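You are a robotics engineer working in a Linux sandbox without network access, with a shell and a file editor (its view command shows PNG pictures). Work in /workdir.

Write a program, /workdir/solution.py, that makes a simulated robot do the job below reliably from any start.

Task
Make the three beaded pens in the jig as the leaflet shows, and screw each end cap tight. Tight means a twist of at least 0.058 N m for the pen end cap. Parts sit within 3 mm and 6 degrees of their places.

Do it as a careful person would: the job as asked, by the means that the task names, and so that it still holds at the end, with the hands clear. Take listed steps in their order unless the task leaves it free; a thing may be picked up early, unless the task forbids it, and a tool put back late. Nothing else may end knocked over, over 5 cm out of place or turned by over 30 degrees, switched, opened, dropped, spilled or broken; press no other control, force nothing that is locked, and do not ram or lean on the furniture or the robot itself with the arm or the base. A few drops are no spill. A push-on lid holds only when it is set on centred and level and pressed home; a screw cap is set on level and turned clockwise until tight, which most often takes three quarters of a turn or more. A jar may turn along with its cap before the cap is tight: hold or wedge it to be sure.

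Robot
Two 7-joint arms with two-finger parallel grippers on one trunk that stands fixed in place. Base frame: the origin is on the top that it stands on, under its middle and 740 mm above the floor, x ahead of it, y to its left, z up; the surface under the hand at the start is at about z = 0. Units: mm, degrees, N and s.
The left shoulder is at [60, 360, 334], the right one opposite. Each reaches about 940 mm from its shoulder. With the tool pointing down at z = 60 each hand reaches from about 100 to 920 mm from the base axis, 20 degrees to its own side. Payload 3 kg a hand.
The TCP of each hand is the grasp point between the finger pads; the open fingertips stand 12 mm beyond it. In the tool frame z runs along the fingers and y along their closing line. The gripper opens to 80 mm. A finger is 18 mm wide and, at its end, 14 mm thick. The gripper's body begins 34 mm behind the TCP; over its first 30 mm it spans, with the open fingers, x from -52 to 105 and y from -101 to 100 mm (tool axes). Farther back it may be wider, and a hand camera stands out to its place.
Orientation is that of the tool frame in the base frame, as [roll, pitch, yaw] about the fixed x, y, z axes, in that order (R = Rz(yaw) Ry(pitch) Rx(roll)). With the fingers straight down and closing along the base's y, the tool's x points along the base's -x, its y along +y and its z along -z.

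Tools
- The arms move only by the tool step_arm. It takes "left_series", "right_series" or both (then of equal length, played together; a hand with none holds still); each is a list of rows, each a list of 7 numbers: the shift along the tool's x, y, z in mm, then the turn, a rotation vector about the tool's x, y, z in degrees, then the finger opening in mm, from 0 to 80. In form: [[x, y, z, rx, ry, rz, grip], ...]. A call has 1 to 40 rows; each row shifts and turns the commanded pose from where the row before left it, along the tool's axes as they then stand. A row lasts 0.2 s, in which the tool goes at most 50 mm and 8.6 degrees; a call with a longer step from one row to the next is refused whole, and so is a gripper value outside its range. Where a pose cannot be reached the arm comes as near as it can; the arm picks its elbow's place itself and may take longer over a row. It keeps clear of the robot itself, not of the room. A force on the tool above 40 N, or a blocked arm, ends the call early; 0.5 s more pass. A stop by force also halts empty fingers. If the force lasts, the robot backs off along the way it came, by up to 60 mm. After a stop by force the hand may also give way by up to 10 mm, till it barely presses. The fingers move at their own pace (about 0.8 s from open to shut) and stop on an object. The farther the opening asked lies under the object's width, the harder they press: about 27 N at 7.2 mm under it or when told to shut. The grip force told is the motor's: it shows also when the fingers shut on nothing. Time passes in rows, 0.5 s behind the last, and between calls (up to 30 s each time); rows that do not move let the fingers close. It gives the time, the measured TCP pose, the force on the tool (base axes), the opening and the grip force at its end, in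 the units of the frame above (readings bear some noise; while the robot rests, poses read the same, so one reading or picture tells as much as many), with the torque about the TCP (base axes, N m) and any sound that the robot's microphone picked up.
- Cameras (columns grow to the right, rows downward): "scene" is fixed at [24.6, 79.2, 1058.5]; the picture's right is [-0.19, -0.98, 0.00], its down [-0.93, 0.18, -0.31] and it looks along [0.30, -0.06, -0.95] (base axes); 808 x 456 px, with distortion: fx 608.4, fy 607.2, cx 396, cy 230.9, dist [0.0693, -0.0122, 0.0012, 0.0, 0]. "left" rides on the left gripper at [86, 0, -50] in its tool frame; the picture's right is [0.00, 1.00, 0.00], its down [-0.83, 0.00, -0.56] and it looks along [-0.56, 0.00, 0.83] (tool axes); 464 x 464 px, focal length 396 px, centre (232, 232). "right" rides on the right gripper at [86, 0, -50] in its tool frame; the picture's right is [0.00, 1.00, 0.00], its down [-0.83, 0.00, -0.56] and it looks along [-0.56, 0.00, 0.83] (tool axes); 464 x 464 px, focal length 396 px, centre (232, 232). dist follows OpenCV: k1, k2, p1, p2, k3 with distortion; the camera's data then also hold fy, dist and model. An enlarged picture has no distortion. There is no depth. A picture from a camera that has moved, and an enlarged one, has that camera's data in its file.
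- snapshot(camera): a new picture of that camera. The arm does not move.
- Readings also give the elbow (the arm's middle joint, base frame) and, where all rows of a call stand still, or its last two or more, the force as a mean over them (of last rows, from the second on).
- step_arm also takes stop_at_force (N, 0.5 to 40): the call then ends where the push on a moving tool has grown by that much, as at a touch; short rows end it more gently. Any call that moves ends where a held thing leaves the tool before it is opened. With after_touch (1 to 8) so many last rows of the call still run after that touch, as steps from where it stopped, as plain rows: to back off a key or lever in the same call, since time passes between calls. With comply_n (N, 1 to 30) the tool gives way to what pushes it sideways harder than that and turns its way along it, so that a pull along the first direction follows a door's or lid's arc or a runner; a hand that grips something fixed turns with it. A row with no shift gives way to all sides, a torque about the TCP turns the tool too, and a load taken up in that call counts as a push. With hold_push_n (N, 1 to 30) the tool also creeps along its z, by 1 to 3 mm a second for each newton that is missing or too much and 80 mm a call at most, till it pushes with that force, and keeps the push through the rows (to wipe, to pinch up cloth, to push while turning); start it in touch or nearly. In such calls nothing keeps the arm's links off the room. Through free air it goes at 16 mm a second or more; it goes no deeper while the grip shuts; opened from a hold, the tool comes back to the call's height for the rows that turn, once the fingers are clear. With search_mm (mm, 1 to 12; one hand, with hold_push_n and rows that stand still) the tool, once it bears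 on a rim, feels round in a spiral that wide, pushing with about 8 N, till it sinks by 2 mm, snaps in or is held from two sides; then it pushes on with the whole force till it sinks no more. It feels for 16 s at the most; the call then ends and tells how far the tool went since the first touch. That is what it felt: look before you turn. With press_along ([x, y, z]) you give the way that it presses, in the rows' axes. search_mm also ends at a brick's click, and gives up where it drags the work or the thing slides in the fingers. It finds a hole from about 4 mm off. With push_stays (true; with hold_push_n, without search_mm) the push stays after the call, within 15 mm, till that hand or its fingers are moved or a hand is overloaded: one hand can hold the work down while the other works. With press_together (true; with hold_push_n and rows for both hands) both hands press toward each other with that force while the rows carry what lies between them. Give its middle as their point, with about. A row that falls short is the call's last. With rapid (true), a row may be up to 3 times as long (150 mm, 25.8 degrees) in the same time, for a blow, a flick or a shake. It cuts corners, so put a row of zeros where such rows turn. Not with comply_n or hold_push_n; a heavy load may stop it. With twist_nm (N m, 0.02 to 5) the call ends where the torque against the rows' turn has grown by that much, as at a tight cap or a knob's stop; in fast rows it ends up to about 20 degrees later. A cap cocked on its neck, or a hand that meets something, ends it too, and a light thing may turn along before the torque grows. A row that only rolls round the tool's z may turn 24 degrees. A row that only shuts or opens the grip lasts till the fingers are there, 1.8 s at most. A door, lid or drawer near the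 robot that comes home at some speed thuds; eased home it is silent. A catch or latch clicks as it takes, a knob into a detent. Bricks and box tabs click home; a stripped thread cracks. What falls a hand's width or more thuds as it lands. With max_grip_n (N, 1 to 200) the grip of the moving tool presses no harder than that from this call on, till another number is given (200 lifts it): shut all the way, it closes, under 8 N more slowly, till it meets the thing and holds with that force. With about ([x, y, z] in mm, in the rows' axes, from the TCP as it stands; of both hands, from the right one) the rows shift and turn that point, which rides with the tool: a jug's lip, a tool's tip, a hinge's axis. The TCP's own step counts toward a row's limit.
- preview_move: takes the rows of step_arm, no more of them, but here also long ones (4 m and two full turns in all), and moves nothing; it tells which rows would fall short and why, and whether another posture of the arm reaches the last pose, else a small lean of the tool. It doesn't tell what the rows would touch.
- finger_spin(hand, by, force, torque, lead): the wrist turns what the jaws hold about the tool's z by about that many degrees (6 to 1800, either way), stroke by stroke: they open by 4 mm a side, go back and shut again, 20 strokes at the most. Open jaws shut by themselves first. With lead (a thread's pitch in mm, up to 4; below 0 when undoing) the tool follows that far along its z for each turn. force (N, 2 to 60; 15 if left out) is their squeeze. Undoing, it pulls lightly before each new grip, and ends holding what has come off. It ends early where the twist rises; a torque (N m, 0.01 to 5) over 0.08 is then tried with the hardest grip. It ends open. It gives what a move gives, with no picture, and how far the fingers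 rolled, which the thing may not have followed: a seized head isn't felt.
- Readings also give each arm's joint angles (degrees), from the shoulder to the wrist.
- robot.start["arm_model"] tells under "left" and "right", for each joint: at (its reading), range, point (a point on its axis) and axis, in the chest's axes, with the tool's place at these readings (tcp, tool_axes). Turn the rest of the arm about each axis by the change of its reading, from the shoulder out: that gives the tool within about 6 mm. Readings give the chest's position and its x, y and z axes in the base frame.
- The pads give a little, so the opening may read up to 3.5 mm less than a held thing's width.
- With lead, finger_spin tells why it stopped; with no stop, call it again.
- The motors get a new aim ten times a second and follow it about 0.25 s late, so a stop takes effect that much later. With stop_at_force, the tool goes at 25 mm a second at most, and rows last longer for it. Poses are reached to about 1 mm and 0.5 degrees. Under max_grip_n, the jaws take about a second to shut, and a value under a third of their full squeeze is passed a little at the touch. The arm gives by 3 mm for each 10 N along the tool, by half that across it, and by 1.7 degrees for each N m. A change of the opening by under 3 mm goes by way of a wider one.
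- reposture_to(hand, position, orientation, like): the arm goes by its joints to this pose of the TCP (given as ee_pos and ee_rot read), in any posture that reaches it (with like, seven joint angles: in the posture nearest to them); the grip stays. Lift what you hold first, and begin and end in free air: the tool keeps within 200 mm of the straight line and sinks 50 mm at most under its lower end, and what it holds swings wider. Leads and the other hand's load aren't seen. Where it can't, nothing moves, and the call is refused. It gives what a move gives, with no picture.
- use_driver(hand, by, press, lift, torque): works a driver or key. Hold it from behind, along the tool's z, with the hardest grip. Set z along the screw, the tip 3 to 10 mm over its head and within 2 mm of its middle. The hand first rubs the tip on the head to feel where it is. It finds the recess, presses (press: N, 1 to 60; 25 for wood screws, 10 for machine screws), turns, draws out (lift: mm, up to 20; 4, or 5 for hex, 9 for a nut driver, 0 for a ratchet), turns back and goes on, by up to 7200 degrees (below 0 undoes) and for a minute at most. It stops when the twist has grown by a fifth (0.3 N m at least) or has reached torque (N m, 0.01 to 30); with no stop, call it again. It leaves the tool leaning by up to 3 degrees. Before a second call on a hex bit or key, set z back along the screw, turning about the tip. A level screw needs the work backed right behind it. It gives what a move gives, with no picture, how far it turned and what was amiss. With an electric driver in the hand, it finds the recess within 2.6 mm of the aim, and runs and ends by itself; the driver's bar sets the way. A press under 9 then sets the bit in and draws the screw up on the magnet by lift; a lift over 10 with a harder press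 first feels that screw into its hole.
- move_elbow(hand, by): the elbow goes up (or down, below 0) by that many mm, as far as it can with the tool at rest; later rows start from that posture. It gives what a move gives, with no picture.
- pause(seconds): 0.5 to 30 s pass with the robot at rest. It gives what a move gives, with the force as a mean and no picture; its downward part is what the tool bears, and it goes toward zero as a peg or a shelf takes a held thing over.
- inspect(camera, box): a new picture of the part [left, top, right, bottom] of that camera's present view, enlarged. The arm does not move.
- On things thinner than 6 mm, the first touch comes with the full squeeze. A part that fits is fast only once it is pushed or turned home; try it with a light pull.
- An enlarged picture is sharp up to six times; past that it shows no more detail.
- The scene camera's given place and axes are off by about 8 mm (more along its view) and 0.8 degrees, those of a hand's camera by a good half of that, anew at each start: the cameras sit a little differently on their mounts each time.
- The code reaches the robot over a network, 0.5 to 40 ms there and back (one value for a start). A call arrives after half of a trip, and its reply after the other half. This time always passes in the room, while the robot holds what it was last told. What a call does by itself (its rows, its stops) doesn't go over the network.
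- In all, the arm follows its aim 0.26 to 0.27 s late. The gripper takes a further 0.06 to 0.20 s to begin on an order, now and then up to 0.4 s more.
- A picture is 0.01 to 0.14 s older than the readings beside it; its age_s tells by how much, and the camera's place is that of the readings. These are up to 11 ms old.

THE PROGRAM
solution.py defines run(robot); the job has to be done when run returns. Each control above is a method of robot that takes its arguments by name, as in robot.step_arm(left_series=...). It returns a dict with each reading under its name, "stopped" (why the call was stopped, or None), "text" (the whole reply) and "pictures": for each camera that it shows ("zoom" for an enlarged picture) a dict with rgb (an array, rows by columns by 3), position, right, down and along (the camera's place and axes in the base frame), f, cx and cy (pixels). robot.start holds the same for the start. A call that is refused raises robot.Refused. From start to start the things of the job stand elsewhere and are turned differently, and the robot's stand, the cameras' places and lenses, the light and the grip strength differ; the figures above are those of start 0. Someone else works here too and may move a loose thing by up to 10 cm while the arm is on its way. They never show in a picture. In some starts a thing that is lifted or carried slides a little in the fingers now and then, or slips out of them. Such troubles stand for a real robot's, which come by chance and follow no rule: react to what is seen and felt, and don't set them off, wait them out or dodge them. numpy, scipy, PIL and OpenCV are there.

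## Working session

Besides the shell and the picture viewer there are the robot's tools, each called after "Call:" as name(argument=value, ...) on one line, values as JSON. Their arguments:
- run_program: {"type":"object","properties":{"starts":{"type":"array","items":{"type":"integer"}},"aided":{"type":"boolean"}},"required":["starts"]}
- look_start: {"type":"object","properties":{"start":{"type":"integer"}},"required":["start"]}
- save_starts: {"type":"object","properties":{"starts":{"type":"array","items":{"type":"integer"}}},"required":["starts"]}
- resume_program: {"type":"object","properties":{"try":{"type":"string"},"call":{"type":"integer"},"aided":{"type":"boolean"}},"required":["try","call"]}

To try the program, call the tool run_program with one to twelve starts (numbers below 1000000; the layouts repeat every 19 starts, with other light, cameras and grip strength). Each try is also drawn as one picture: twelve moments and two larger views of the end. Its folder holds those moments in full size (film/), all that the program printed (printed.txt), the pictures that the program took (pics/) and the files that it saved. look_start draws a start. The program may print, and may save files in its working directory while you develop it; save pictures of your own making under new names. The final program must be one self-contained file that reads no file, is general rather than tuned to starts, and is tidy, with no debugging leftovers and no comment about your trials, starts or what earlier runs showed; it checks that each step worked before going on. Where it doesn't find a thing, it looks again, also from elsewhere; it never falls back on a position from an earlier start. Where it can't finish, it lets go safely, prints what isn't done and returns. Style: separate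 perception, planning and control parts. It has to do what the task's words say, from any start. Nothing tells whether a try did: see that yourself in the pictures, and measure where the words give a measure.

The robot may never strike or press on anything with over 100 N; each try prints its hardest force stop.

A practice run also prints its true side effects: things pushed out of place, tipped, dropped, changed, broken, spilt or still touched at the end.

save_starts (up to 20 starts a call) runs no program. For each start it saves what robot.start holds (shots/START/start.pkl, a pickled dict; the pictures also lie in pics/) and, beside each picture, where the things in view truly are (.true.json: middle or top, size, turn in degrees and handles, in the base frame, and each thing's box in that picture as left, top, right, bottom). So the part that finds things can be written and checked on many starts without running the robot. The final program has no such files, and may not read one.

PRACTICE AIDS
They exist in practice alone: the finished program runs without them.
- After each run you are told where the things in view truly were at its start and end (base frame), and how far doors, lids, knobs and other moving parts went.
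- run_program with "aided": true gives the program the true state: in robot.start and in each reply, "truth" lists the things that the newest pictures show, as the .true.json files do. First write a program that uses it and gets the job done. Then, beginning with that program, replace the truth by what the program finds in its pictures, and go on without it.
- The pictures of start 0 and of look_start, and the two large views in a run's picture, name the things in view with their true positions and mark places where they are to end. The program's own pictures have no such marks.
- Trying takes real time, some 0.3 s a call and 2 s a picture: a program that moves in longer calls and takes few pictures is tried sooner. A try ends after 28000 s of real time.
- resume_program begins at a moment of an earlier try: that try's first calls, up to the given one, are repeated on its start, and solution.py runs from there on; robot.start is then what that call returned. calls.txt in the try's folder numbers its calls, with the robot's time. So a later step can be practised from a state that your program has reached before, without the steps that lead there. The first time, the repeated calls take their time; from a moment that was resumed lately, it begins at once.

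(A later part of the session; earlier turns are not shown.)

```bash
cd /workdir && cat src/f_job.py
```

```text
# ======================================================================================
# The job
# ======================================================================================

LEAFLET_STEPS = (       # what each step adds to the pink, the teal and the black pen
    ((BARREL, "pink"), (BARREL, "teal"), (BARREL, "black")),
    ((ROUND, "green"), (ROUND, "orange"), (ROUND, "red")),
    ((DAISY, "white"), (WOODEN, "brown"), (LANTERN, "gold")),
    ((ROUND, "pink"), (ROUND, "blue"), (ROUND, "purple")),
    ((CAP, "chrome"), (CAP, "chrome"), (CAP, "chrome")))
GRIP_N, TOUCH_N = 22.0, 3.0


class Assembly:
    """Takes the parts to their pens, one by one, and checks each step."""

    def __init__(self, cell):
        self.cell, self.scene = cell, cell.scene

    def make_room(self, wanted):
        """Moves aside the parts that could not be gripped once the pens stand."""
        parts = {part: None for kind, colour in wanted for part in self.scene.candidates(kind, colour) if part.sure and kind is not BARREL}
        for part in shut_in(self.scene, [arm.kinematics for arm in self.cell.arms], parts):
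            try:
                seen = self.cell.examine(self.cell.arms_for(part.p)[0], part)
                if seen:
                    self.set_down(self.take(seen, None, []).arm)
            except Setback as setback:
                print(f"making room: {setback}")
                self.recover()

    def fit(self, pen, kind, colour):
        """Puts a pen's next part on. Returns whether that worked."""
        failed = []
        for _ in range(12):
            try:
                if self.fell_on(pen, kind):
                    return True
                part = self.cell.find(kind, colour, pen)
                if not part:
                    return False
                grasp = self.take(part, pen, failed)
                if grasp.direct:
                    self.mount(grasp.arm, pen)
                    return True
                self.set_down(grasp.arm)
            except Setback as setback:
                print(f"{colour} {kind.name}: {setback}")
                self.recover()
        return False

    def fell_on(self, pen, kind):
        """Whether a part that was lost over its pen has come to sit on it."""
        lost_at = self.cell.lost_at
        if kind is BARREL or lost_at is None or np.linalg.norm((lost_at - pen.barrel.p)[:2]) > 30:
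            return False
        arm = self.cell.arms_for(lost_at)[0]
        self.cell.measure_pen(arm, pen)
        if not self.is_seated(arm, pen, kind, spun([np.eye(3)], np.arange(0.0, kind.period or 1.0, 6.0))):
            return False
        self.cell.lost_at = None
        pen.stack.append(kind)
        return True

    def recover(self):
        """Leaves both hands empty and clear."""
        for arm in self.cell.arms:
            try:
                if arm.load:
                    arm.rise(max(0.0, 200.0 - arm.p[2]))
                    self.set_down(arm)
            except Setback:
                pass
            if arm.opening == 0:
                self.cell.lost_at = arm.p
                arm.release(max(arm.width, arm.gripped_width) + FINGER_PLAY)
            arm.play([arm.aim.raised(min(dz, max(0.0, 200.0 - arm.p[2]))) for dz in range(10, 200, 20)])

    def approach(self, part, pen, failed):
        """Brings an open hand over a part, for a grasp that has not failed before. Returns the grasp."""
        options = (option for option in self.cell.grasps(part, pen) if not any(option.pose.near(pose) for pose in failed[-3:]))
        for grasp in distinct(options, 25):
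            if self.cell.travel(grasp.arm, grasp.pose.raised(clear_height(part)), grasp.opening, then=[grasp.pose]):
                return grasp
        failed.clear()
        raise Setback("no way to grip it was found")

    def take(self, part, pen, failed):
        """Picks a part up, and notes the grasp if that fails. Returns the grasp."""
        grasp = self.approach(part, pen, failed)
        failed.append(grasp.pose)
        self.pick(grasp, part)
        failed.pop()
        return grasp

    def pick(self, grasp, part):
        arm, clear = grasp.arm, clear_height(part)
        arm.settle(grasp.pose.raised(clear))
        now = measure_again(part, arm.close_view(*part.ends, reach=16.0))
        if now.support < 0.25:
            raise Setback("it is no longer where it was seen")
        pose = grasp.pose.shifted((now.tip - part.tip if part.kind is BARREL else now.p - part.p) * [1, 1, 0])
        arm.settle(pose.raised(clear))
        if not arm.feel(-clear * UP, 5.0, 4.0) and arm.p[2] > pose.p[2] + 2.5:
            raise Setback("the fingers met something")
        arm.grip(GRIP_N)
        if not -3.5 < arm.width - grasp.width < 2.5 or arm.width < 1.0:
            arm.release(grasp.opening)
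            raise Setback("the fingers did not get it")
        load = grasp.load.carried(pose.p, pose.R).seen_from(arm.p, arm.R)
        for lift in (7.0, clear - 7.0):
            arm.rise(lift, 8.0)
            if arm.burden() > 0.6:
                arm.feel((pose.p[2] - arm.p[2]) * UP, 5.0, 2.0)
                arm.release(grasp.opening)
                raise Setback("it sticks to its board")
        self.scene.parts.remove(part)
        arm.load = arm.gripped = replace(load, p=load.p * [1, 0, 1])
        if self.check_load(arm) > 18 and part.sunk:
            arm.feel(-clear * UP, TOUCH_N, 2.0)
            arm.release(grasp.opening)
            self.scene.parts.append(part)
            raise Setback("it slid in the fingers")

    @staticmethod
    def check_load(arm):
        """Looks at how the part lies in the fingers. Returns how far its ends have moved."""
        before = arm.load
        arm.load = measure_load(arm.gripped, arm.close_view(*before.carried(arm.p, arm.R).ends, reach=16.0))
        return np.linalg.norm(arm.load.ends - before.ends, axis=1).max()

    def set_down(self, arm):
        opening = arm.width + FINGER_PLAY
        spot = next((option for option in distinct(set_downs(self.scene, arm.kinematics, arm.load, opening, arm.p), 12)
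                     if self.cell.travel(arm, option.pose.raised(20), then=[option.pose])), None)
        if not spot:
            raise Setback("no place to set it down was found")
        arm.feel(-20.5 * UP, TOUCH_N, 2.0)
        self.scene.parts.append(replace(arm.load.carried(arm.p, arm.R), support=0.6))
        arm.release(opening)
        arm.rise(40)

    def mount(self, arm, pen):
        """Puts the held part on its rod, or a barrel in its socket, and lets go."""
        kind, opening = arm.load.kind, arm.width + FINGER_PLAY
        for roll in (0, 20, 20, 20):
            if kind is BARREL:
                arm.gripped = replace(arm.gripped, R=arm.gripped.R @ turn(roll * UP))
                mouth, way = self.cell.measure_mouth(arm, pen), UP
            else:
                self.cell.measure_pen(arm, pen)
                mouth, way = pen.barrel.tip, pen.barrel.axis
            self.check_load(arm)
            goal = self.hover(arm, pen, mouth, opening)
            if self.enter(arm, goal, mouth, way):
                break
        else:
            raise Setback("it would not go on")
        if kind is CAP and goal.tilt == 0:
            arm.roll_about(arm.load.p, max(-100.0, arm.kinematics.middle_yaw(arm.p) - 140 - arm.aim.yaw))
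        placed = arm.load.carried(arm.p, arm.R)
        arm.release(opening)
        arm.rise(max(PLATE_TOP + 2 * BARREL_HALF + 25 - arm.p[2], 20.0), 12.0)
        if kind is BARREL:
            self.cell.measure_pen(arm, pen)
        elif not self.is_seated(arm, pen, kind, spun([placed.R], (-12, -6, 0, 6, 12) if kind.period else (0,))):
            self.cell.lost_at = pen.barrel.p
            raise Setback("it is not seen on its pen")
        pen.stack.append(kind)

    def hover(self, arm, pen, mouth, opening):
        """Brings the held part above the mouth, by more than it may slide on the way. Returns the pose at which to let go."""
        above = 40.0 if arm.load.kind is BARREL else 14.0
        for _ in range(3):
            goal = next((option.pose for option in distinct(placings(self.scene, arm.kinematics, arm.load, opening, pen, arm.aim.yaw), 12)
                         if self.cell.travel(arm, entering(arm.load, option.pose, mouth).raised(above), then=[option.pose])), None)
            if not goal:
                raise Setback("as it is held, it cannot be put on")
            if self.check_load(arm) < 1.5:
                break
        return goal

    def enter(self, arm, goal, mouth, way):
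        """Feels the part in, trying round about if it meets the rim. Returns whether it went home."""
        kind, start = arm.load.kind, entering(arm.load, goal, mouth)
        travel = (start.p[2] - goal.p[2]) / way[2]
        for aside in [np.zeros(3), *circle(2.2 if kind is BARREL else 1.2, 0.0, 6)[:-1]]:
            arm.move([start.shifted(aside).raised(3)], row_mm=4.0)
            arm.settle(start.shifted(aside).raised(3), 0.2)
            if arm.feel(-min(10.0, travel + 6) * way, TOUCH_N, 1.0):
                arm.feel(-(max(travel - 7, 0) + (3 if kind in (BARREL, CAP) else 0)) * way, TOUCH_N + 1, 3.0)
            if arm.p[2] < goal.p[2] + (2.2 if kind is CAP else 4.0):
                return True
            arm.move([arm.aim.at_height(start.p[2] + 3)], row_mm=4.0)
        return False

    def is_seated(self, arm, pen, kind, turns):
        fit = self.cell.measure_seat(arm, pen, kind, None, turns, 12.0)
        return fit and abs(fit.p[2]) < (5.0 if kind is CAP else 3.0)


class Finishing:
    """Works on a pen in its socket: sets its beads square and screws its cap tight."""
    SEAT_NM, PROOF_NM = 0.05, 0.072     # the twists at which a cap has come down, and to which it is then brought
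    CAP_HOLD, BARREL_PLAY = BARREL_HALF + 8.5, 8.0

    def __init__(self, cell, pen):
        self.cell, self.pen = cell, pen
        self.arm = min(cell.arms, key=lambda arm: abs(arm.kinematics.radius(pen.barrel.p) - 490) + 100 * (arm.p[2] > 400))
        self.middle_yaw = self.arm.kinematics.middle_yaw(pen.barrel.p)

    def hold(self, rise, yaw, width):
        """Brings the open fingers round the pen, so far above its barrel's middle."""
        arm = self.arm
        if arm.swivelled:
            self.cell.park(arm)
        self.cell.measure_pen(arm, self.pen)
        pose, above = (Pose(self.pen.barrel.p + height * self.pen.barrel.axis, yaw) for height in (rise, self.CAP_HOLD + 25))
        if not self.cell.travel(arm, above, width + 9.0, then=[pose]):
            raise Setback("the pen cannot be reached")
        arm.settle(above)
        if not arm.feel(pose.p - above.p, 5.0, 4.0) and arm.p[2] > pose.p[2] + 2.5:
            raise Setback("the fingers met something")
        arm.settle(pose)

    def hold_cap(self, yaw):
        self.hold(self.CAP_HOLD, self.middle_yaw + yaw, 2 * CAP.radius)

    def leave(self):
        self.arm.release(self.arm.width + 9.0 * (self.arm.opening == 0))
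        self.arm.rise(self.pen.barrel.p[2] + self.CAP_HOLD + 35 - self.arm.p[2])

    def skew(self):
        """How far the pen's bead that is not round, if it has one, is turned against the jig."""
        for index, kind in enumerate(self.pen.stack):
            fit = kind.flats and self.cell.measure_seat(self.arm, self.pen, kind, index, spun([np.eye(3)], np.arange(0.0, kind.period, 5.0)), 2.0)
            if fit:
                return wrap(bearing(fit.R[:, 0]) - bearing(self.cell.scene.jig.R[:, 0]), kind.period)
        return None

    def true_bead(self):
        """Turns the top bead, which is not round, in line with the jig if it is not."""
        kind = self.pen.stack[-1]
        for _ in range(3):
            skew = self.skew()
            if skew is None or abs(skew) < 6:
                return
            end = self.middle_yaw - skew / 2
            end += wrap(bearing(self.cell.scene.jig.R[:, 0]) + kind.flats[-1] - 90 - end, kind.period)
            self.hold(self.pen.seat(kind, -1) + 10.5, end + skew, 2 * kind.radius)
            self.arm.grip(10.0)
            self.arm.roll_about(np.zeros(3), -skew)
            self.leave()

    def spin_down(self):
        """Spins the cap a turn at a time, with the fingers kept off the bead below it. Returns whether the twist rose."""
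        self.hold_cap(120.0)
        height = self.arm.p[2]
        for _ in range(9):
            if self.arm.spin(300, 20.0, self.SEAT_NM, 0.7):
                return True
            self.arm.settle(self.arm.aim.at_height(height), 0.2)
        return False

    def screw_down(self):
        """Runs the cap down its thread, and backs it off again if it binds too high."""
        seated = self.spin_down()
        self.leave()
        self.cell.measure_pen(self.arm, self.pen)
        fit = self.cell.measure_seat(self.arm, self.pen, CAP, None, [np.eye(3)], 12.0)
        if not fit:
            self.pen.stack.remove(CAP)
            self.cell.lost_at = self.pen.barrel.p
            raise Setback("it is no longer on its pen")
        if seated and fit.p[2] > 1.6:
            self.hold_cap(-120.0)
            self.arm.spin(-200, 20.0, 0.08, -0.7)
            self.leave()
        if not seated or fit.p[2] > 1.6:
            raise Setback("it does not run down its thread")

    def prove(self):
        """Twists the cap in strokes too short for the barrel to turn over in its socket, till two have met the twist."""
        arm, met = self.arm, 0
        self.hold_cap(70.0)
        for _ in range(7):
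            arm.grip(200.0)
            met += arm.wrench(22.0, self.PROOF_NM)
            arm.roll_about(np.zeros(3), 6.0)
            if met == 2:
                return
            arm.release(2 * CAP.radius + 9.0)
        raise Setback("it does not take the twist")

    def true_up(self, skew):
        """Turns the gripped pen to the end of its play in the socket, then back till barrel and bead are equally
        near their places, and stands it upright. The skew is the bead's at that end."""
        arm, barrel = self.arm, self.pen.barrel
        arm.wrench(16.0, 0.02)
        against_barrel = 0.0 if skew is None else np.clip(skew + self.BARREL_PLAY, -10.0, 10.0)
        arm.roll_about(np.zeros(3), self.BARREL_PLAY + 0.5 - against_barrel / 2)
        arm.settle(replace(arm.aim, p=barrel.p - (BARREL_HALF - barrel.sunk / 2) * barrel.axis).at_height(arm.p[2]))
        self.leave()
        self.cell.measure_pen(arm, self.pen)
        if self.pen.barrel.lean > 3.0 or self.pen.barrel.p[2] > PLATE_TOP + BARREL_HALF + 2:
            raise Setback("the pen does not stand straight in its socket")


def straighten(assembly, pen):
    try:
        Finishing(assembly.cell, pen).true_bead()
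    except Setback as setback:
        print(f"the {pen.colour} pen's {pen.stack[-1].name}: {setback}")
        assembly.recover()


def tighten(assembly, pen):
    """Finishes a capped pen. Returns whether its cap is tight."""
    tight, skew = False, None
    for _ in range(4):
        finishing = Finishing(assembly.cell, pen)
        try:
            if CAP not in pen.stack and not assembly.fit(pen, CAP, "chrome"):
                break
            if not tight:
                finishing.screw_down()
                skew = finishing.skew()
            finishing.prove()
            tight = True
            finishing.true_up(skew)
            break
        except Setback as setback:
            print(f"the {pen.colour} pen's cap: {setback}")
            assembly.recover()
    return tight


def run(robot):
    cell = Cell(robot)
    assembly, undone = Assembly(cell), []
    try:
        cell.survey()
        for arm in cell.arms[::-1]:
            cell.calibrate_near(arm)
        assembly.make_room(sum(LEAFLET_STEPS, ()))
        pens = sorted(cell.scene.pens, key=lambda pen: BARREL.colours.index(pen.colour))
        for count, step in enumerate(LEAFLET_STEPS):
            for pen, (kind, colour) in zip(pens, step):
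                if len(pen.stack) < count or not assembly.fit(pen, kind, colour):
                    undone.append(f"the {colour} {kind.name} is not on the {pen.colour} pen")
                elif kind.flats:
                    straighten(assembly, pen)
                elif kind is CAP and not tighten(assembly, pen):
                    undone.append(f"the {pen.colour} pen's cap is not proved tight")
    except Setback as setback:
        undone.append(f"the pens are not finished, as {setback}")
        assembly.recover()
    for arm in cell.arms:
        cell.park(arm)
    print("Not done: " + "; ".join(undone) if undone else "The three pens are made and their caps are tight.")
```

```bash
cd /workdir && cat src/d_arm.py src/c_plan.py
```

```text
# ======================================================================================
# Control
# ======================================================================================

class Arm:
    """One arm: keeps its commanded pose, turns paths into rows and takes its pictures."""
    ROW_MM, ROW_DEG, ROLL_DEG, CALL_ROWS = 42.0, 8.0, 16.0, 40

    def __init__(self, robot, name, readings):
        self.robot, self.name, self.readings, self.side = robot, name, readings, 1.0 if name == "left" else -1.0
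        self.kinematics = Kinematics(readings["arm_model"][name], np.array(readings["chest position"]), np.transpose(readings["chest axes"]))
        self.camera, self.focal, self.drifts = Camera(), readings["pictures"][name]["f"], []
        self.opening, self.gripped_width, self.stopped = self.width, 0.0, ""
        self.load = self.gripped = None     # the part in the fingers, as it lies now and as it was gripped (tool frame)
        self.note_drift(readings["pictures"][name])
        self.resync()

    def read(self, what):
        return self.readings[f"{self.name}_{what}"]

    def call(self, control, **arguments):
        try:
            reply = getattr(self.robot, control)(**arguments)
        except self.robot.Refused as refusal:
            raise Setback(f"the robot refused: {refusal}") from None
        self.readings.update({key: value for key, value in reply.items() if key.startswith(("left_", "right_"))})
        self.stopped = reply.get("stopped") or ""
        return reply

    @property
    def offset(self):
        """From the arm's readings to the common frame."""
        return np.median(self.drifts[-25:], 0) + self.camera.arm_offset

    @property
    def p(self):
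        return self.read("ee_pos") + self.offset

    @property
    def R(self):
        return Rotation.from_euler("xyz", self.read("ee_rot"), degrees=True).as_matrix()

    @property
    def pose(self):
        R, about = self.R, self.kinematics.azimuth(self.p) - self.kinematics.sense * self.read("joint angles")[6]
        return Pose(self.p, about + wrap(bearing(R[:, 1]) - 90 - about), float(np.degrees(np.arctan2(R[2, 0], -R[2, 2]))))

    @property
    def aim(self):
        return self.commanded.shifted(self.offset)

    @property
    def width(self):
        return self.read("grip_width")

    def resync(self):
        self.commanded, self.commanded_R = self.pose.shifted(-self.offset), self.R

    def rows(self, poses, opening):
        p, R, rows = self.aim.p, self.commanded_R, []
        for pose in poses:
            rows.append([*map(float, R.T @ (pose.p - p)), *map(float, rotvec_of(R.T @ pose.R)), float(opening)])
            p, R = pose.p, pose.R
        return rows

    def steps_along(self, path, row_mm):
        """Poses one row apart along the path, easing in at its start and out at its end."""
        def rows_between(a, b):
            rolling = np.linalg.norm(b.p - a.p) < 1e-6 and a.tilt == b.tilt == 0
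            return max(np.linalg.norm(b.p - a.p) / row_mm, np.hypot(b.yaw - a.yaw, b.tilt - a.tilt) / (self.ROLL_DEG if rolling else self.ROW_DEG), 1e-6)

        marks = np.cumsum([0.0] + [rows_between(a, b) for a, b in zip(path, path[1:])])
        done, speed, poses = 0.0, 0.25, []
        while done < marks[-1] - 1e-4:
            left = marks[-1] - done
            speed = min(1.0, 2 * speed, left if left * row_mm < 4 else 0.6 * left)
            done += speed
            i = min(int(np.searchsorted(marks, done)), len(path) - 1) - 1
            poses.append(path[i].toward(path[i + 1], (done - marks[i]) / (marks[i + 1] - marks[i])))
        return poses

    def play(self, poses, opening=None, **options):
        """Goes through the poses, a row each. Returns whether the last was reached."""
        self.opening = min(self.opening if opening is None else opening, 80.0)
        for first in range(0, len(poses), self.CALL_ROWS):
            part = poses[first:first + self.CALL_ROWS]
            reply = self.call("step_arm", **{f"{self.name}_series": self.rows(part, self.opening)}, **options)
            stopped = self.stopped or any("out of reach" in key for key in reply)
            if stopped:
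                self.resync()
            else:
                self.commanded, self.commanded_R = part[-1].shifted(-self.offset), part[-1].R
            if self.load and self.width < max(self.gripped_width - 3.5, 0.8):
                self.load = None
                raise Setback("it slipped out of the fingers")
            if stopped:
                return False
        return True

    def move(self, *legs, opening=None, row_mm=ROW_MM):
        """Goes along each leg (a list of poses) in turn and comes to rest."""
        poses = [self.aim]
        for leg in legs:
            poses += self.steps_along([poses[-1], *leg], row_mm)
        if not self.play(poses[1:] + [legs[-1][-1]], opening):
            raise Setback("the arm was stopped on its way") if self.stopped else OutOfReach("the arm does not reach there")

    def can_follow(self, poses, then=()):
        poses = [*poses[:-1:1 + len(poses) // (self.CALL_ROWS - 1 - len(then))], poses[-1], *then]
        reply = self.robot.preview_move(**{f"{self.name}_series": self.rows(poses, self.opening)})
        return "fall short" not in reply["text"]

    def rise(self, dz, row_mm=20.0):
        """Goes straight up, as far as it can."""
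        with suppress(OutOfReach):
            self.move([self.aim.raised(dz)], row_mm=row_mm)

    def settle(self, pose, within=0.3):
        """Brings the tool's reading, not only its aim, to a pose."""
        for _ in range(5):
            miss = pose.p - self.p
            if np.linalg.norm(miss * [1, 1, 0.5]) < within:
                break
            self.play([self.aim.shifted(0.8 * miss)] * 2)

    def feel(self, shift, force, row_mm):
        """Moves gently, the last bit most of all. Returns whether it got there untouched."""
        length = np.linalg.norm(shift)
        left = np.append(np.arange(3.0, length, row_mm)[::-1], [2.0, 1.0, 0.0])
        return self.play([self.aim.shifted(shift * (1 - rest / max(length, 1e-6))) for rest in left[left <= length]], stop_at_force=force)

    def grip(self, force):
        self.play([self.aim] * 3, 0.0, max_grip_n=force)
        self.gripped_width = self.width

    def release(self, opening):
        self.load = None
        self.play([self.aim] * 2, opening)

    def roll_about(self, point, angle):
        """Turns about the upright through a point of the tool frame; below 0 is clockwise."""
        aim, count = self.aim, int(np.ceil(abs(angle) / 7))
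        self.play([Pose.putting(point, aim.p + aim.R @ point, aim.yaw + angle * (i + 1) / count, aim.tilt) for i in range(count)])

    def spin(self, angle, force, torque, lead):
        """Screws down what lies between the fingers. Returns whether the twist rose."""
        self.call("finger_spin", hand=self.name, by=angle, force=force, torque=torque, lead=lead)
        self.resync()
        self.opening = self.width
        return "twist" in self.stopped

    @property
    def swivelled(self):
        """Whether the elbow has wandered far to a side."""
        return abs(self.read("joint angles")[2]) > 50

    def straighten(self, pose):
        """Takes an untilted pose in free air with the elbow up."""
        self.call("reposture_to", hand=self.name, position=pose.p.tolist(), orientation=[180.0, 0.0, wrap(pose.yaw + 180.0)],
                  like=self.kinematics.solve([pose])[1][0].tolist())
        self.resync()

    def wrench(self, angle, twist):
        """Turns what it grips clockwise, by that angle at the most. Returns whether it met that twist."""
        rows = [[0.0, 0.0, 0.0, 0.0, 0.0, angle / 10, 0.0]] * 10
        self.call("step_arm", **{f"{self.name}_series": rows}, twist_nm=twist)
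        self.resync()
        return "twist" in self.stopped or "torque" in self.stopped

    def burden(self):
        """The weight that the hand bears."""
        return -self.call("pause", seconds=0.5)[f"{self.name}_mean force"][2]

    def note_drift(self, picture):
        self.drifts.append(np.subtract(picture["position"], self.read("ee_pos") + self.R @ CAMERA_AT))

    def picture(self, box=None):
        if box is None:
            picture = self.call("snapshot", camera=self.name)["pictures"][self.name]
        else:
            picture = self.call("inspect", camera=self.name, box=[int(side) for side in box])["pictures"]["zoom"]
        self.note_drift(picture)
        return picture

    def view(self):
        return View(self.picture(), self.camera, self.width)

    def fine_views(self):
        """The whole picture, and the same twice as fine."""
        whole = self.picture()
        half = len(whole["rgb"]) // 2
        quarters = [self.picture([x, y, x + half, y + half]) for y, x in product((0, half), repeat=2)]
        return View(whole, self.camera, self.width), View(stitch(whole, quarters), self.camera, self.width)

    def faces(self, place):
        """Whether a place lies well within the camera's picture."""
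        local = (place - self.p - self.R @ CAMERA_AT) @ self.R @ CAMERA_AXES
        return np.abs(local[:2]).max() < 0.5 * local[2]

    def close_view(self, *places, reach):
        """An enlarged view of some places and what lies within reach of them."""
        size, axes = len(self.readings["pictures"][self.name]["rgb"]), self.R @ CAMERA_AXES
        local = (np.array(places) - self.p - self.R @ CAMERA_AT - axes @ self.camera.error[:3]) @ axes @ turn(self.camera.error[3:])
        scales = self.focal / np.maximum(local[:, 2:], 20.0)
        pixels, margins = size / 2 + scales * local[:, :2], scales * reach
        low, high = (pixels - margins).min(0), (pixels + margins).max(0)
        half = int(np.clip((high - low).max() / 2, size / 12, size / 2))
        middle = np.clip(np.round((low + high) / 2), half, size - half)
        return View(self.picture([*(middle - half), *(middle + half)]), self.camera, self.width)


# ======================================================================================
# Planning: the arm's reach and the hand's bulk
# ======================================================================================

class Kinematics:
    """An arm's joints, to tell which poses it can take."""
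    FOLDED, APART = 222.0, 268.0        # how near the wrist may come to its own shoulder, and to the other upper arm
    STRETCHED = 700.0                   # and how far it may go from its own

    def __init__(self, model, chest_p, chest_R):
        self.zero, self.limits = np.array(model["at"]), np.array(model["range"]) + [3.0, -3.0]
        self.points, self.axes = chest_p + np.array(model["point"]) @ chest_R.T, unit(model["axis"]) @ chest_R.T
        self.tcp, self.tool = chest_p + chest_R @ model["tcp"], chest_R @ np.transpose(model["tool_axes"])
        self.shoulder, self.sense = self.points[0], np.sign(self.axes[0, 2])
        wrist = (self.tcp - self.points[4]) @ self.tool
        self.hand_length, self.wrist_offset = wrist[2], np.hypot(*wrist[:2])
        self.other_arm = self.shoulder * [1, -1, 1] + 115 * UP

    def azimuth(self, place):
        return bearing(place - self.shoulder)

    def radius(self, place):
        return float(np.linalg.norm((place - self.shoulder)[:2]))

    def span(self, pose):
        """The least distance from the shoulder that a pose leaves the wrist."""
        along = pose.R[:, 2]
        reach = pose.p - self.hand_length * along - self.shoulder
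        return np.hypot(reach @ along, np.linalg.norm(cross(reach, along)) - self.wrist_offset)

    def crowding(self, pose):
        """By how much a pose brings the wrist too near its own shoulder, and the other arm."""
        apart = pose.p - self.hand_length * pose.R[:, 2] - self.other_arm
        return self.FOLDED - self.span(pose), self.APART - np.linalg.norm([*apart[:2], min(apart[2], 0.0)])

    def eased(self, pose):
        """The pose, moved aside as far as the wrist needs."""
        for _ in range(12):
            own, other, far = np.maximum([*self.crowding(pose), self.span(pose) - self.STRETCHED], 0.0)
            if own + other + far < 0.5:
                break
            pose = pose.shifted((own - far) * heading(self.azimuth(pose.p)) + other * heading(bearing(pose.p - self.other_arm)))
        return pose

    def middle_yaw(self, place):
        """The yaw at a place from which the wrist can turn equally far both ways."""
        return self.azimuth(place) - self.sense * self.limits[6].mean()

    def yaws(self, place, yaws):
        """Each way round by which the wrist can have these yaws at a place."""
        middle, half = self.middle_yaw(place), np.ptp(self.limits[6]) / 2 - 8.0
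        return [yaw + lap for yaw in yaws for lap in (-360, 0, 360) if abs(yaw + lap - middle) <= half]

    def upright(self, pose):
        """Joint angles, with the elbow up, that come roughly to a pose."""
        azimuth = self.azimuth(pose.p)
        return [self.sense * azimuth, -10.0, 0.0, 130.0, 0.0, 55.0, self.sense * (azimuth - pose.yaw)]

    def forward(self, angles):
        R, shift, points, axes = np.tile(np.eye(3), (len(angles), 1, 1)), 0.0, [], []
        for point, axis, angle in zip(self.points, self.axes, (angles - self.zero).T):
            points.append(R @ point + shift)
            axes.append(R @ axis)
            R = R @ turn(np.outer(angle, axis))
            shift = points[-1] - R @ point
        return R @ self.tcp + shift, R @ self.tool, np.stack(points, 1), np.stack(axes, 1)

    def solve(self, poses):
        """For each pose: whether it is in reach, the joint angles and the joints' places."""
        p, R = np.array([pose.p for pose in poses]), tool_axes(*np.transpose([(pose.yaw, pose.tilt) for pose in poses]))
        angles = np.array([self.upright(pose) for pose in poses])
        for _ in range(30):
            tcp, tool, points, axes = self.forward(angles)
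            miss = np.hstack([p - tcp, 200 * np.radians(rotvec_of(R @ tool.transpose(0, 2, 1)))])
            reached = np.linalg.norm(miss, axis=1) < 2.0
            if reached.all():
                break
            slopes = np.concatenate([cross(axes, tcp[:, None] - points), 200 * axes], 2)
            for _ in range(2):
                step = np.degrees(slopes @ np.linalg.solve(slopes.transpose(0, 2, 1) @ slopes + 150 * np.eye(6), miss[..., None]))[..., 0]
                slopes = slopes * ~np.where(step > 0, angles >= self.limits[:, 1], angles <= self.limits[:, 0])[..., None]
            angles = np.clip(angles + step / np.maximum(np.abs(step).max(1, keepdims=True) / 20, 1), *self.limits.T)
        return reached, angles, points


def balls_in(low, high, radius, step, margin=0.0):
    """Balls (x, y, z, radius) that line a box."""
    low, high = np.add(low, radius), np.subtract(high, radius)
    ticks = [np.linspace(a, b, 1 + int(np.ceil(max(b - a, 0) / step))) for a, b in zip(low, high)]
    centres = np.array(list(product(*ticks)))
< truncated lines 304-366 >
...some, options = options[:batch], options[batch:]
            ready += [replace(option, cost=option.cost + extra) for option, extra in zip(some, surcharge(some)) if np.isfinite(extra)]
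            ready.sort(key=lambda option: option.cost)
        else:
            yield ready.pop(0)


def distinct(options, most):
    """Yields options, so many at the most, that differ clearly from those before them."""
    given = []
    for option in options:
        if not any(option.pose.near(other) for other in given):
            given.append(option.pose)
            yield option
            if len(given) == most:
                return


def workable(scene, kinematics, options, least, ample, but=None, load=None, least_floor=0.8):
    """Yields the options that are in reach and keep the least clearance; ample clearance counts in their favour."""
    def surcharge(some):
        poses = [option.pose for option in some]
        reached, _, joints = kinematics.solve(poses)
        floor, rest = clearances(scene, poses, [option.opening for option in some], but, load, joints)
        return np.where(reached & (floor > least_floor) & (rest > least), 4 * np.clip((ample - rest) / (ample - least), 0, 1) ** 2, np.inf)

    return cheapest(options, surcharge)


def strain(kinematics, pose, lift=0.0):
    """How awkward a pose, from which the hand has to rise straight, is for the arm."""
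    crowding = max(*kinematics.crowding(pose), *kinematics.crowding(pose.raised(lift)))
    twist, stretch = pose.yaw - kinematics.middle_yaw(pose.p), kinematics.span(pose) - 600
    return np.inf if crowding > 0 else max(crowding + 20, 0) / 20 + (max(stretch, 0) / 55) ** 2 + (twist / 130) ** 4


def viewpoints(scene, kinematics, place, depths, yaw, opening, load, eyes, but=None, lean=0, along=None):
    """Poses with the fingers pointing at a place, near a yaw and a lean, that see it from elsewhere
    than the eyes given, and if so asked from along a line."""
    screens, options = scene.screens(but), []
    aside = 70.0 if load and load.kind is BARREL and load.p[0] > 10 else 0.0        # to see past a barrel that lies before the camera
    for (rank, depth), tilt, way in product(enumerate(depths), (0, -20, 20, 40, -35, 55), kinematics.yaws(place, yaw + np.arange(-180, 180, 20))):
        pose = Pose.putting([0, aside, depth], place, way, tilt)
        eye = pose.p + pose.R @ CAMERA_AT
        apart = min([angle_between(eye - place, other - place) for other in eyes], default=90.0)
        cost = rank + abs(tilt - lean) / 15 + abs(way - yaw) / 80 + (max(38 - apart, 0) / 9) ** 2 + strain(kinematics, pose)
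        options.append(Option(cost if along is None else cost / 4 - 15 * abs(unit(eye - place) @ along), pose, opening))
    return (option for option in workable(scene, kinematics, options, 8.0, 14.0, load=load)
            if in_sight(screens, option.pose.p + option.pose.R @ CAMERA_AT, place, skip=20.0))


def overviews(scene, kinematics, place, height, yaw, opening, load):
    """Poses that look down on a place."""
    poses = [Pose.looking_at(place, way, tilt, height) for tilt in (CAMERA_DOWN_TILT, 20, 5, 48) for way in kinematics.yaws(place, range(-180, 180, 20))]
    options = [Option(abs(pose.yaw - yaw) / 80 + abs(pose.tilt - CAMERA_DOWN_TILT) / 8 + strain(kinematics, pose), pose, opening) for pose in poses]
    return workable(scene, kinematics, options, 15.0, 24.0, load=load)


def closings(part, step):
    """Yaws to grip a part at, each with the turn that the pads then give it and how far it stays askew."""
    kind, grid = part.kind, np.arange(-180.0, 180.0, step)
    if kind.flats:
        lines = [sign * part.R @ heading(flat) for flat in kind.flats for sign in (1, -1)]
        lines = [line for line in lines if abs(line[2]) < 0.55]
        return [(bearing(line) - 90, turn_onto(line, unit(line * [1, 1, 0])), 0.1 * angle_between(line, line * [1, 1, 0])) for line in lines]
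    found = []
    for yaw in np.append(grid, wrap(bearing(part.axis) + np.array([0, 180]))):
        line = heading(yaw + 90)
        askew = abs(angle_between(part.axis, line) - 90)
        squared = turn_onto(part.axis, part.axis - (part.axis @ line) * line)
        found += [(yaw, np.eye(3), askew)] if kind is ROUND or askew > 85 and kind is not BARREL else [(yaw, squared, 0.3 * askew)] if askew < 16 else []
    return found


def upright_tilts(load):
    """The tool's tilts at which the part that it holds stands upright."""
    tilts = [np.degrees(np.arctan2(sign * load.axis[0], -sign * load.axis[2])) for sign in ((1, -1) if load.kind.reversible else (1,))]
    return sorted((float(tilt) for tilt in tilts if abs(tilt) < 100), key=abs)


def clear_height(part):
    """How far a part is lifted to be clear of its peg or holder."""
    return 45.0 if part.kind is BARREL else 25.0


def grip_places(part):
    """Where a part can be gripped, each with its surface there: a barrel by its rod, or by its body if it has fallen."""
    points = part.kind.shape.points
    if part.kind is not BARREL:
        return [(part.p, points)]
    return [(part.p + along * part.axis, points[np.abs(points[:, 2] - along) < 30] if along < 0 else circle(1.5, along))
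            for along in ((41.0,) if part.sunk else (41.0, 58.0, 24.0, -5.0, -40.0))]


def holds(scene, kind, place, tilt):
    """Where in the tool frame a part's place can lie when it is gripped at a tilt, and how much worse than the best that is."""
    c, s, found = np.cos(np.radians(tilt)), np.sin(np.radians(tilt)), []
    levels = {scene.level(place + shift) for shift in circle(22.0, 0.0, 8) if scene.level(place + shift) > scene.level(place)}
    for level, aside in product({scene.level(place), *levels}, (0, 3, -3)):
        x = float(np.clip(aside - tilt / 7, -6, 6))
        z = max(3.0, (12 * c + 9 * abs(s) + 1.7 + level - place[2] + x * s) / c)
        shallow = max(z - (10.0 if kind is DAISY else 7.0), 0.0)
        if shallow < (3.5 if kind is BARREL else 7.5):
            found.append((np.array([x, 0.0, z]), abs(aside) / 2.5 + z / 20 + min(shallow ** 2 / 2, 1.5 * shallow)))
    return found


def fouls_hand(load):
    """Whether a held part would touch the hand's body."""
    balls = balls_of(load)
    return (np.linalg.norm(balls[:, None, :3] - HAND[:, :3], axis=2) < HAND[:, 3] + 2.0).any()


def grasps(scene, kinematics, part, yaw_step, tilts):
    """Ways to grip a part, the best first."""
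    options, kind = [], part.kind
    for rank, (place, surface) in enumerate(grip_places(part)):
        places = [(tilt, *hold) for tilt in tilts for hold in holds(scene, kind, place, tilt)]
        for yaw, squaring, askew in closings(part, yaw_step):
            squared = replace(part, p=place + squaring @ (part.p - place), R=squaring @ part.R, sunk=0.0)
            width = 2 * np.abs(surface @ squared.R.T @ heading(yaw + 90)).max()
            for way, (tilt, point, poor) in product(kinematics.yaws(place, [yaw]), places):
                pose = Pose.putting(point, place, way, tilt)
                cost = rank / 2 + abs(tilt) / 20 + poor + strain(kinematics, pose, clear_height(part)) + (kind is DAISY and width > 15) / 2
                load = squared.seen_from(pose.p, pose.R)
                if np.isfinite(cost) and not (kind is BARREL and fouls_hand(load)):
                    upright = [abs(tilt) for tilt in upright_tilts(load) if askew < 6 and poor < 4.5 and (kind is not CAP or abs(tilt) < 20)]
                    if upright:
                        options.append(Option(cost + askew / 2 + upright[0] / 25 + 2 * (kind is CAP and upright[0] > 5), pose, width + FINGER_PLAY, load))
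                    if not part.sunk:
                        options.append(Option(cost + 9 + min(askew, 8) / 2 + least_unrest(load) / 8, pose, width + FINGER_PLAY, load, direct=False))
    return workable(scene, kinematics, options, 0.8, 5.0, but=part)


def least_unrest(load):
    """How far from resting a held part can be set down."""
    rises = tool_axes(np.zeros(len(TILTS)), np.array(TILTS))[:, 2] @ load.axis
    if load.kind is BARREL:
        return float(np.degrees(np.arcsin(min(np.abs(rises).min(), 1.0))))
    return float(np.degrees(np.arccos(min((np.abs(rises) if load.kind.reversible else rises).max(), 1.0))))


def free_spots(scene, kinematics, near):
    """Places on the bare table with room all round, in easy reach."""
    spots = Plan(15.0, (200, -480), (470, 480)).points(1.0).reshape(-1, 3)
    room = np.minimum(distance_to(scene.obstacles() + scene.slabs(), spots, 50.0), distance_to(scene.screens(), spots + 45 * UP, 130.0) / 2.6)
    radius = np.linalg.norm((spots - kinematics.shoulder)[:, :2], axis=1)
    on_table = spots[:, 1].clip(scene.barrel_board.p[1] - 100, scene.peg_board.p[1] + 120) == spots[:, 1]
    cost = (50 - room) / 5 + np.maximum(np.abs(radius - 480) - 110, 0) / 15 + np.linalg.norm(spots - near, axis=1) / 400
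    order = [i for i in np.argsort(cost) if room[i] > 20 and on_table[i]]
    return [(spots[i] * [1, 1, 0], cost[i]) for i in order[:40:5]]


def shut_in(scene, arms, parts):
    """Those of the parts that none of the arms could grip once the pens stand."""
    barrels = [Part(BARREL, scene.socket(pen) * [1, 1, 0] + (PLATE_TOP + BARREL_HALF) * UP, np.eye(3), None, sunk=1.0) for pen in scene.pens]
    later = replace(scene, parts=[part for part in scene.parts if part.kind is not BARREL],
                    pens=[replace(pen, stack=[BARREL, ROUND, DAISY, ROUND, CAP], barrel=barrel) for pen, barrel in zip(scene.pens, barrels)])
    return [part for part in parts if not any(any(grasps(later, kinematics, part, *COARSE)) for kinematics in arms)]


def set_downs(scene, kinematics, load, opening, near):
    """Ways to put a held part on the table, as nearly at rest as may be."""
    options = []
    tilts = [*TILTS, *(tilt for tilt in upright_tilts(load) if -33 < tilt < 50)]
    for (spot, cost), tilt in product(free_spots(scene, kinematics, near), tilts):
        placed = load.carried(np.zeros(3), tool_axes(0.0, tilt))
        fingertips = -(12 * np.cos(np.radians(tilt)) + 9 * abs(np.sin(np.radians(tilt))))
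        lowest = placed.p[2] + (load.kind.shape.points @ placed.R[2]).min()
        height = max(0.2 - lowest, 1.2 - fingertips)
        for way in kinematics.yaws(spot, range(-180, 180, 30)):
            pose = Pose.putting(load.p, spot, way, tilt).at_height(height)
            options.append(Option(cost + placed.unrest / 4 + abs(tilt) / 60 + (height + lowest) / 4 + strain(kinematics, pose, 30), pose, opening, load))
    return workable(scene, kinematics, options, 4.0, 15.0, **(dict(load=load, least_floor=-3.0) if load.kind is BARREL else {}))


def placings(scene, kinematics, load, opening, pen, near_yaw, but=None):
    """Ways to let go of a held part on its pen, or of a barrel in its socket."""
    kind, options = load.kind, []
    if kind is BARREL:
        places, wanted = [scene.socket(pen) + (PLATE_TOP - SOCKET_TOP + BARREL_HALF) * UP], bearing(scene.jig.R[:, 1])
    else:
        rises = [max(pen.seat(kind) + 2, BARREL_HALF - depth) for depth in (28, 21, 14, 8)]
        places, wanted = [pen.barrel.p + rise * pen.barrel.axis for rise in rises], bearing(scene.jig.R[:, 0])
    for (rank, place), tilt in product(enumerate(places), upright_tilts(load)):
        tilt = 0.0 if abs(tilt) < (5.0 if kind is CAP else 1.5) else tilt
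        own = bearing(tool_axes(0.0, tilt) @ load.R[:, 0])
        yaws = wanted - own + np.arange(0, 360, kind.period) if kind.period else np.arange(0, 360, 15.0)
        for way in kinematics.yaws(place, wrap(yaws)):
            pose = Pose.putting(load.p, place, way, tilt)
            options.append(Option(rank / 2 + abs(tilt) / 25 + abs(way - near_yaw) / 200 + (kind is CAP and way < kinematics.middle_yaw(place) - 30) * 3 + strain(kinematics, pose, 50), pose, opening, load))
    return workable(scene, kinematics, options, 0.8, 4.0, but)


def entering(load, pose, mouth):
    """The pose, turned like the one given, that puts a held part's lower end at a mouth."""
    return Pose.putting(min(load.ends, key=lambda end: pose.R[2] @ end), mouth, pose.yaw, pose.tilt)


def sweep(kinematics, start, goal):
    """Poses from one to another, swinging round the shoulder."""
    (r0, a0), (r1, a1) = ((kinematics.radius(pose.p), kinematics.azimuth(pose.p)) for pose in (start, goal))
    count = 1 + int(max(np.linalg.norm(goal.p - start.p) / 35, np.hypot(goal.yaw - start.yaw, goal.tilt - start.tilt) / 14))
    poses = [(start.toward(goal, share), share) for share in np.linspace(0, 1, count + 1)]
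    return [replace(pose, p=kinematics.shoulder + (r0 + share * (r1 - r0)) * heading(a0 + share * (a1 - a0))).at_height(pose.p[2]) for pose, share in poses]


def routes(scene, kinematics, start, goal, opening, load):
    """Yields ways, each in legs: up, round the shoulder and down; the lowest first."""
    def shaft(pose, height):
        return [kinematics.eased(pose.at_height(z)) for z in np.linspace(pose.p[2], height, 2 + int((height - pose.p[2]) / 20))[1:]]

    def free(poses, least):
        return not poses or np.min(clearances(scene, poses, opening, load=load)) > least

    azimuth = (kinematics.azimuth(start.p) + kinematics.azimuth(goal.p)) / 2
    between = Pose(kinematics.shoulder + 450 * heading(azimuth), (start.yaw + goal.yaw) / 2)
    least = np.clip(np.linalg.norm((goal.p - start.p)[:2]) / 4 + abs(goal.yaw - start.yaw) / 4, 3.0, 18.0)
    for detour in ([], [between]):
        found = 0
        for height in max(start.p[2], goal.p[2]) + np.array([0, 25, 50, 80, 115, 150, 200, 260, 330]):
            up, down = shaft(start, height), shaft(goal, height)
            stops = [up[-1], *(stop.at_height(height) for stop in detour), down[-1]]
            way = [kinematics.eased(pose) for a, b in zip(stops, stops[1:]) for pose in sweep(kinematics, a, b)[1:]]
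            slanted = [pose for end, leg in ((start, up), (goal, down)) for pose in leg if np.linalg.norm((pose.p - end.p)[:2]) > 2]
            if found < 2 and height < 520 and free([up[-1], *way], least) and free(slanted, 3.0):
                found += 1
                if kinematics.solve(way)[0].all():
                    yield [up, way, [*down[-2::-1], goal]]


def carrying_routes(scene, kinematics, start, goal, opening, load):
    """Yields ways like routes, but first those that keep a load low over the table for as long as there is room."""
    height = max(start.p[2], 65.0)
    if load and goal.p[2] > height + 40:
        low = [kinematics.eased(pose) for pose in sweep(kinematics, start.at_height(height), goal.at_height(height))]
        free = (np.minimum(*clearances(scene, low, opening, load=load)) > 22) & kinematics.solve(low)[0]
        low = low[:max(np.append(free, False).argmin() - 1, 0)]
        if len(low) > 2:
            yield from ([low[:1], low[1:], *legs] for legs in routes(scene, kinematics, low[-1], goal, opening, load))
    yield from routes(scene, kinematics, start, goal, opening, load)
```

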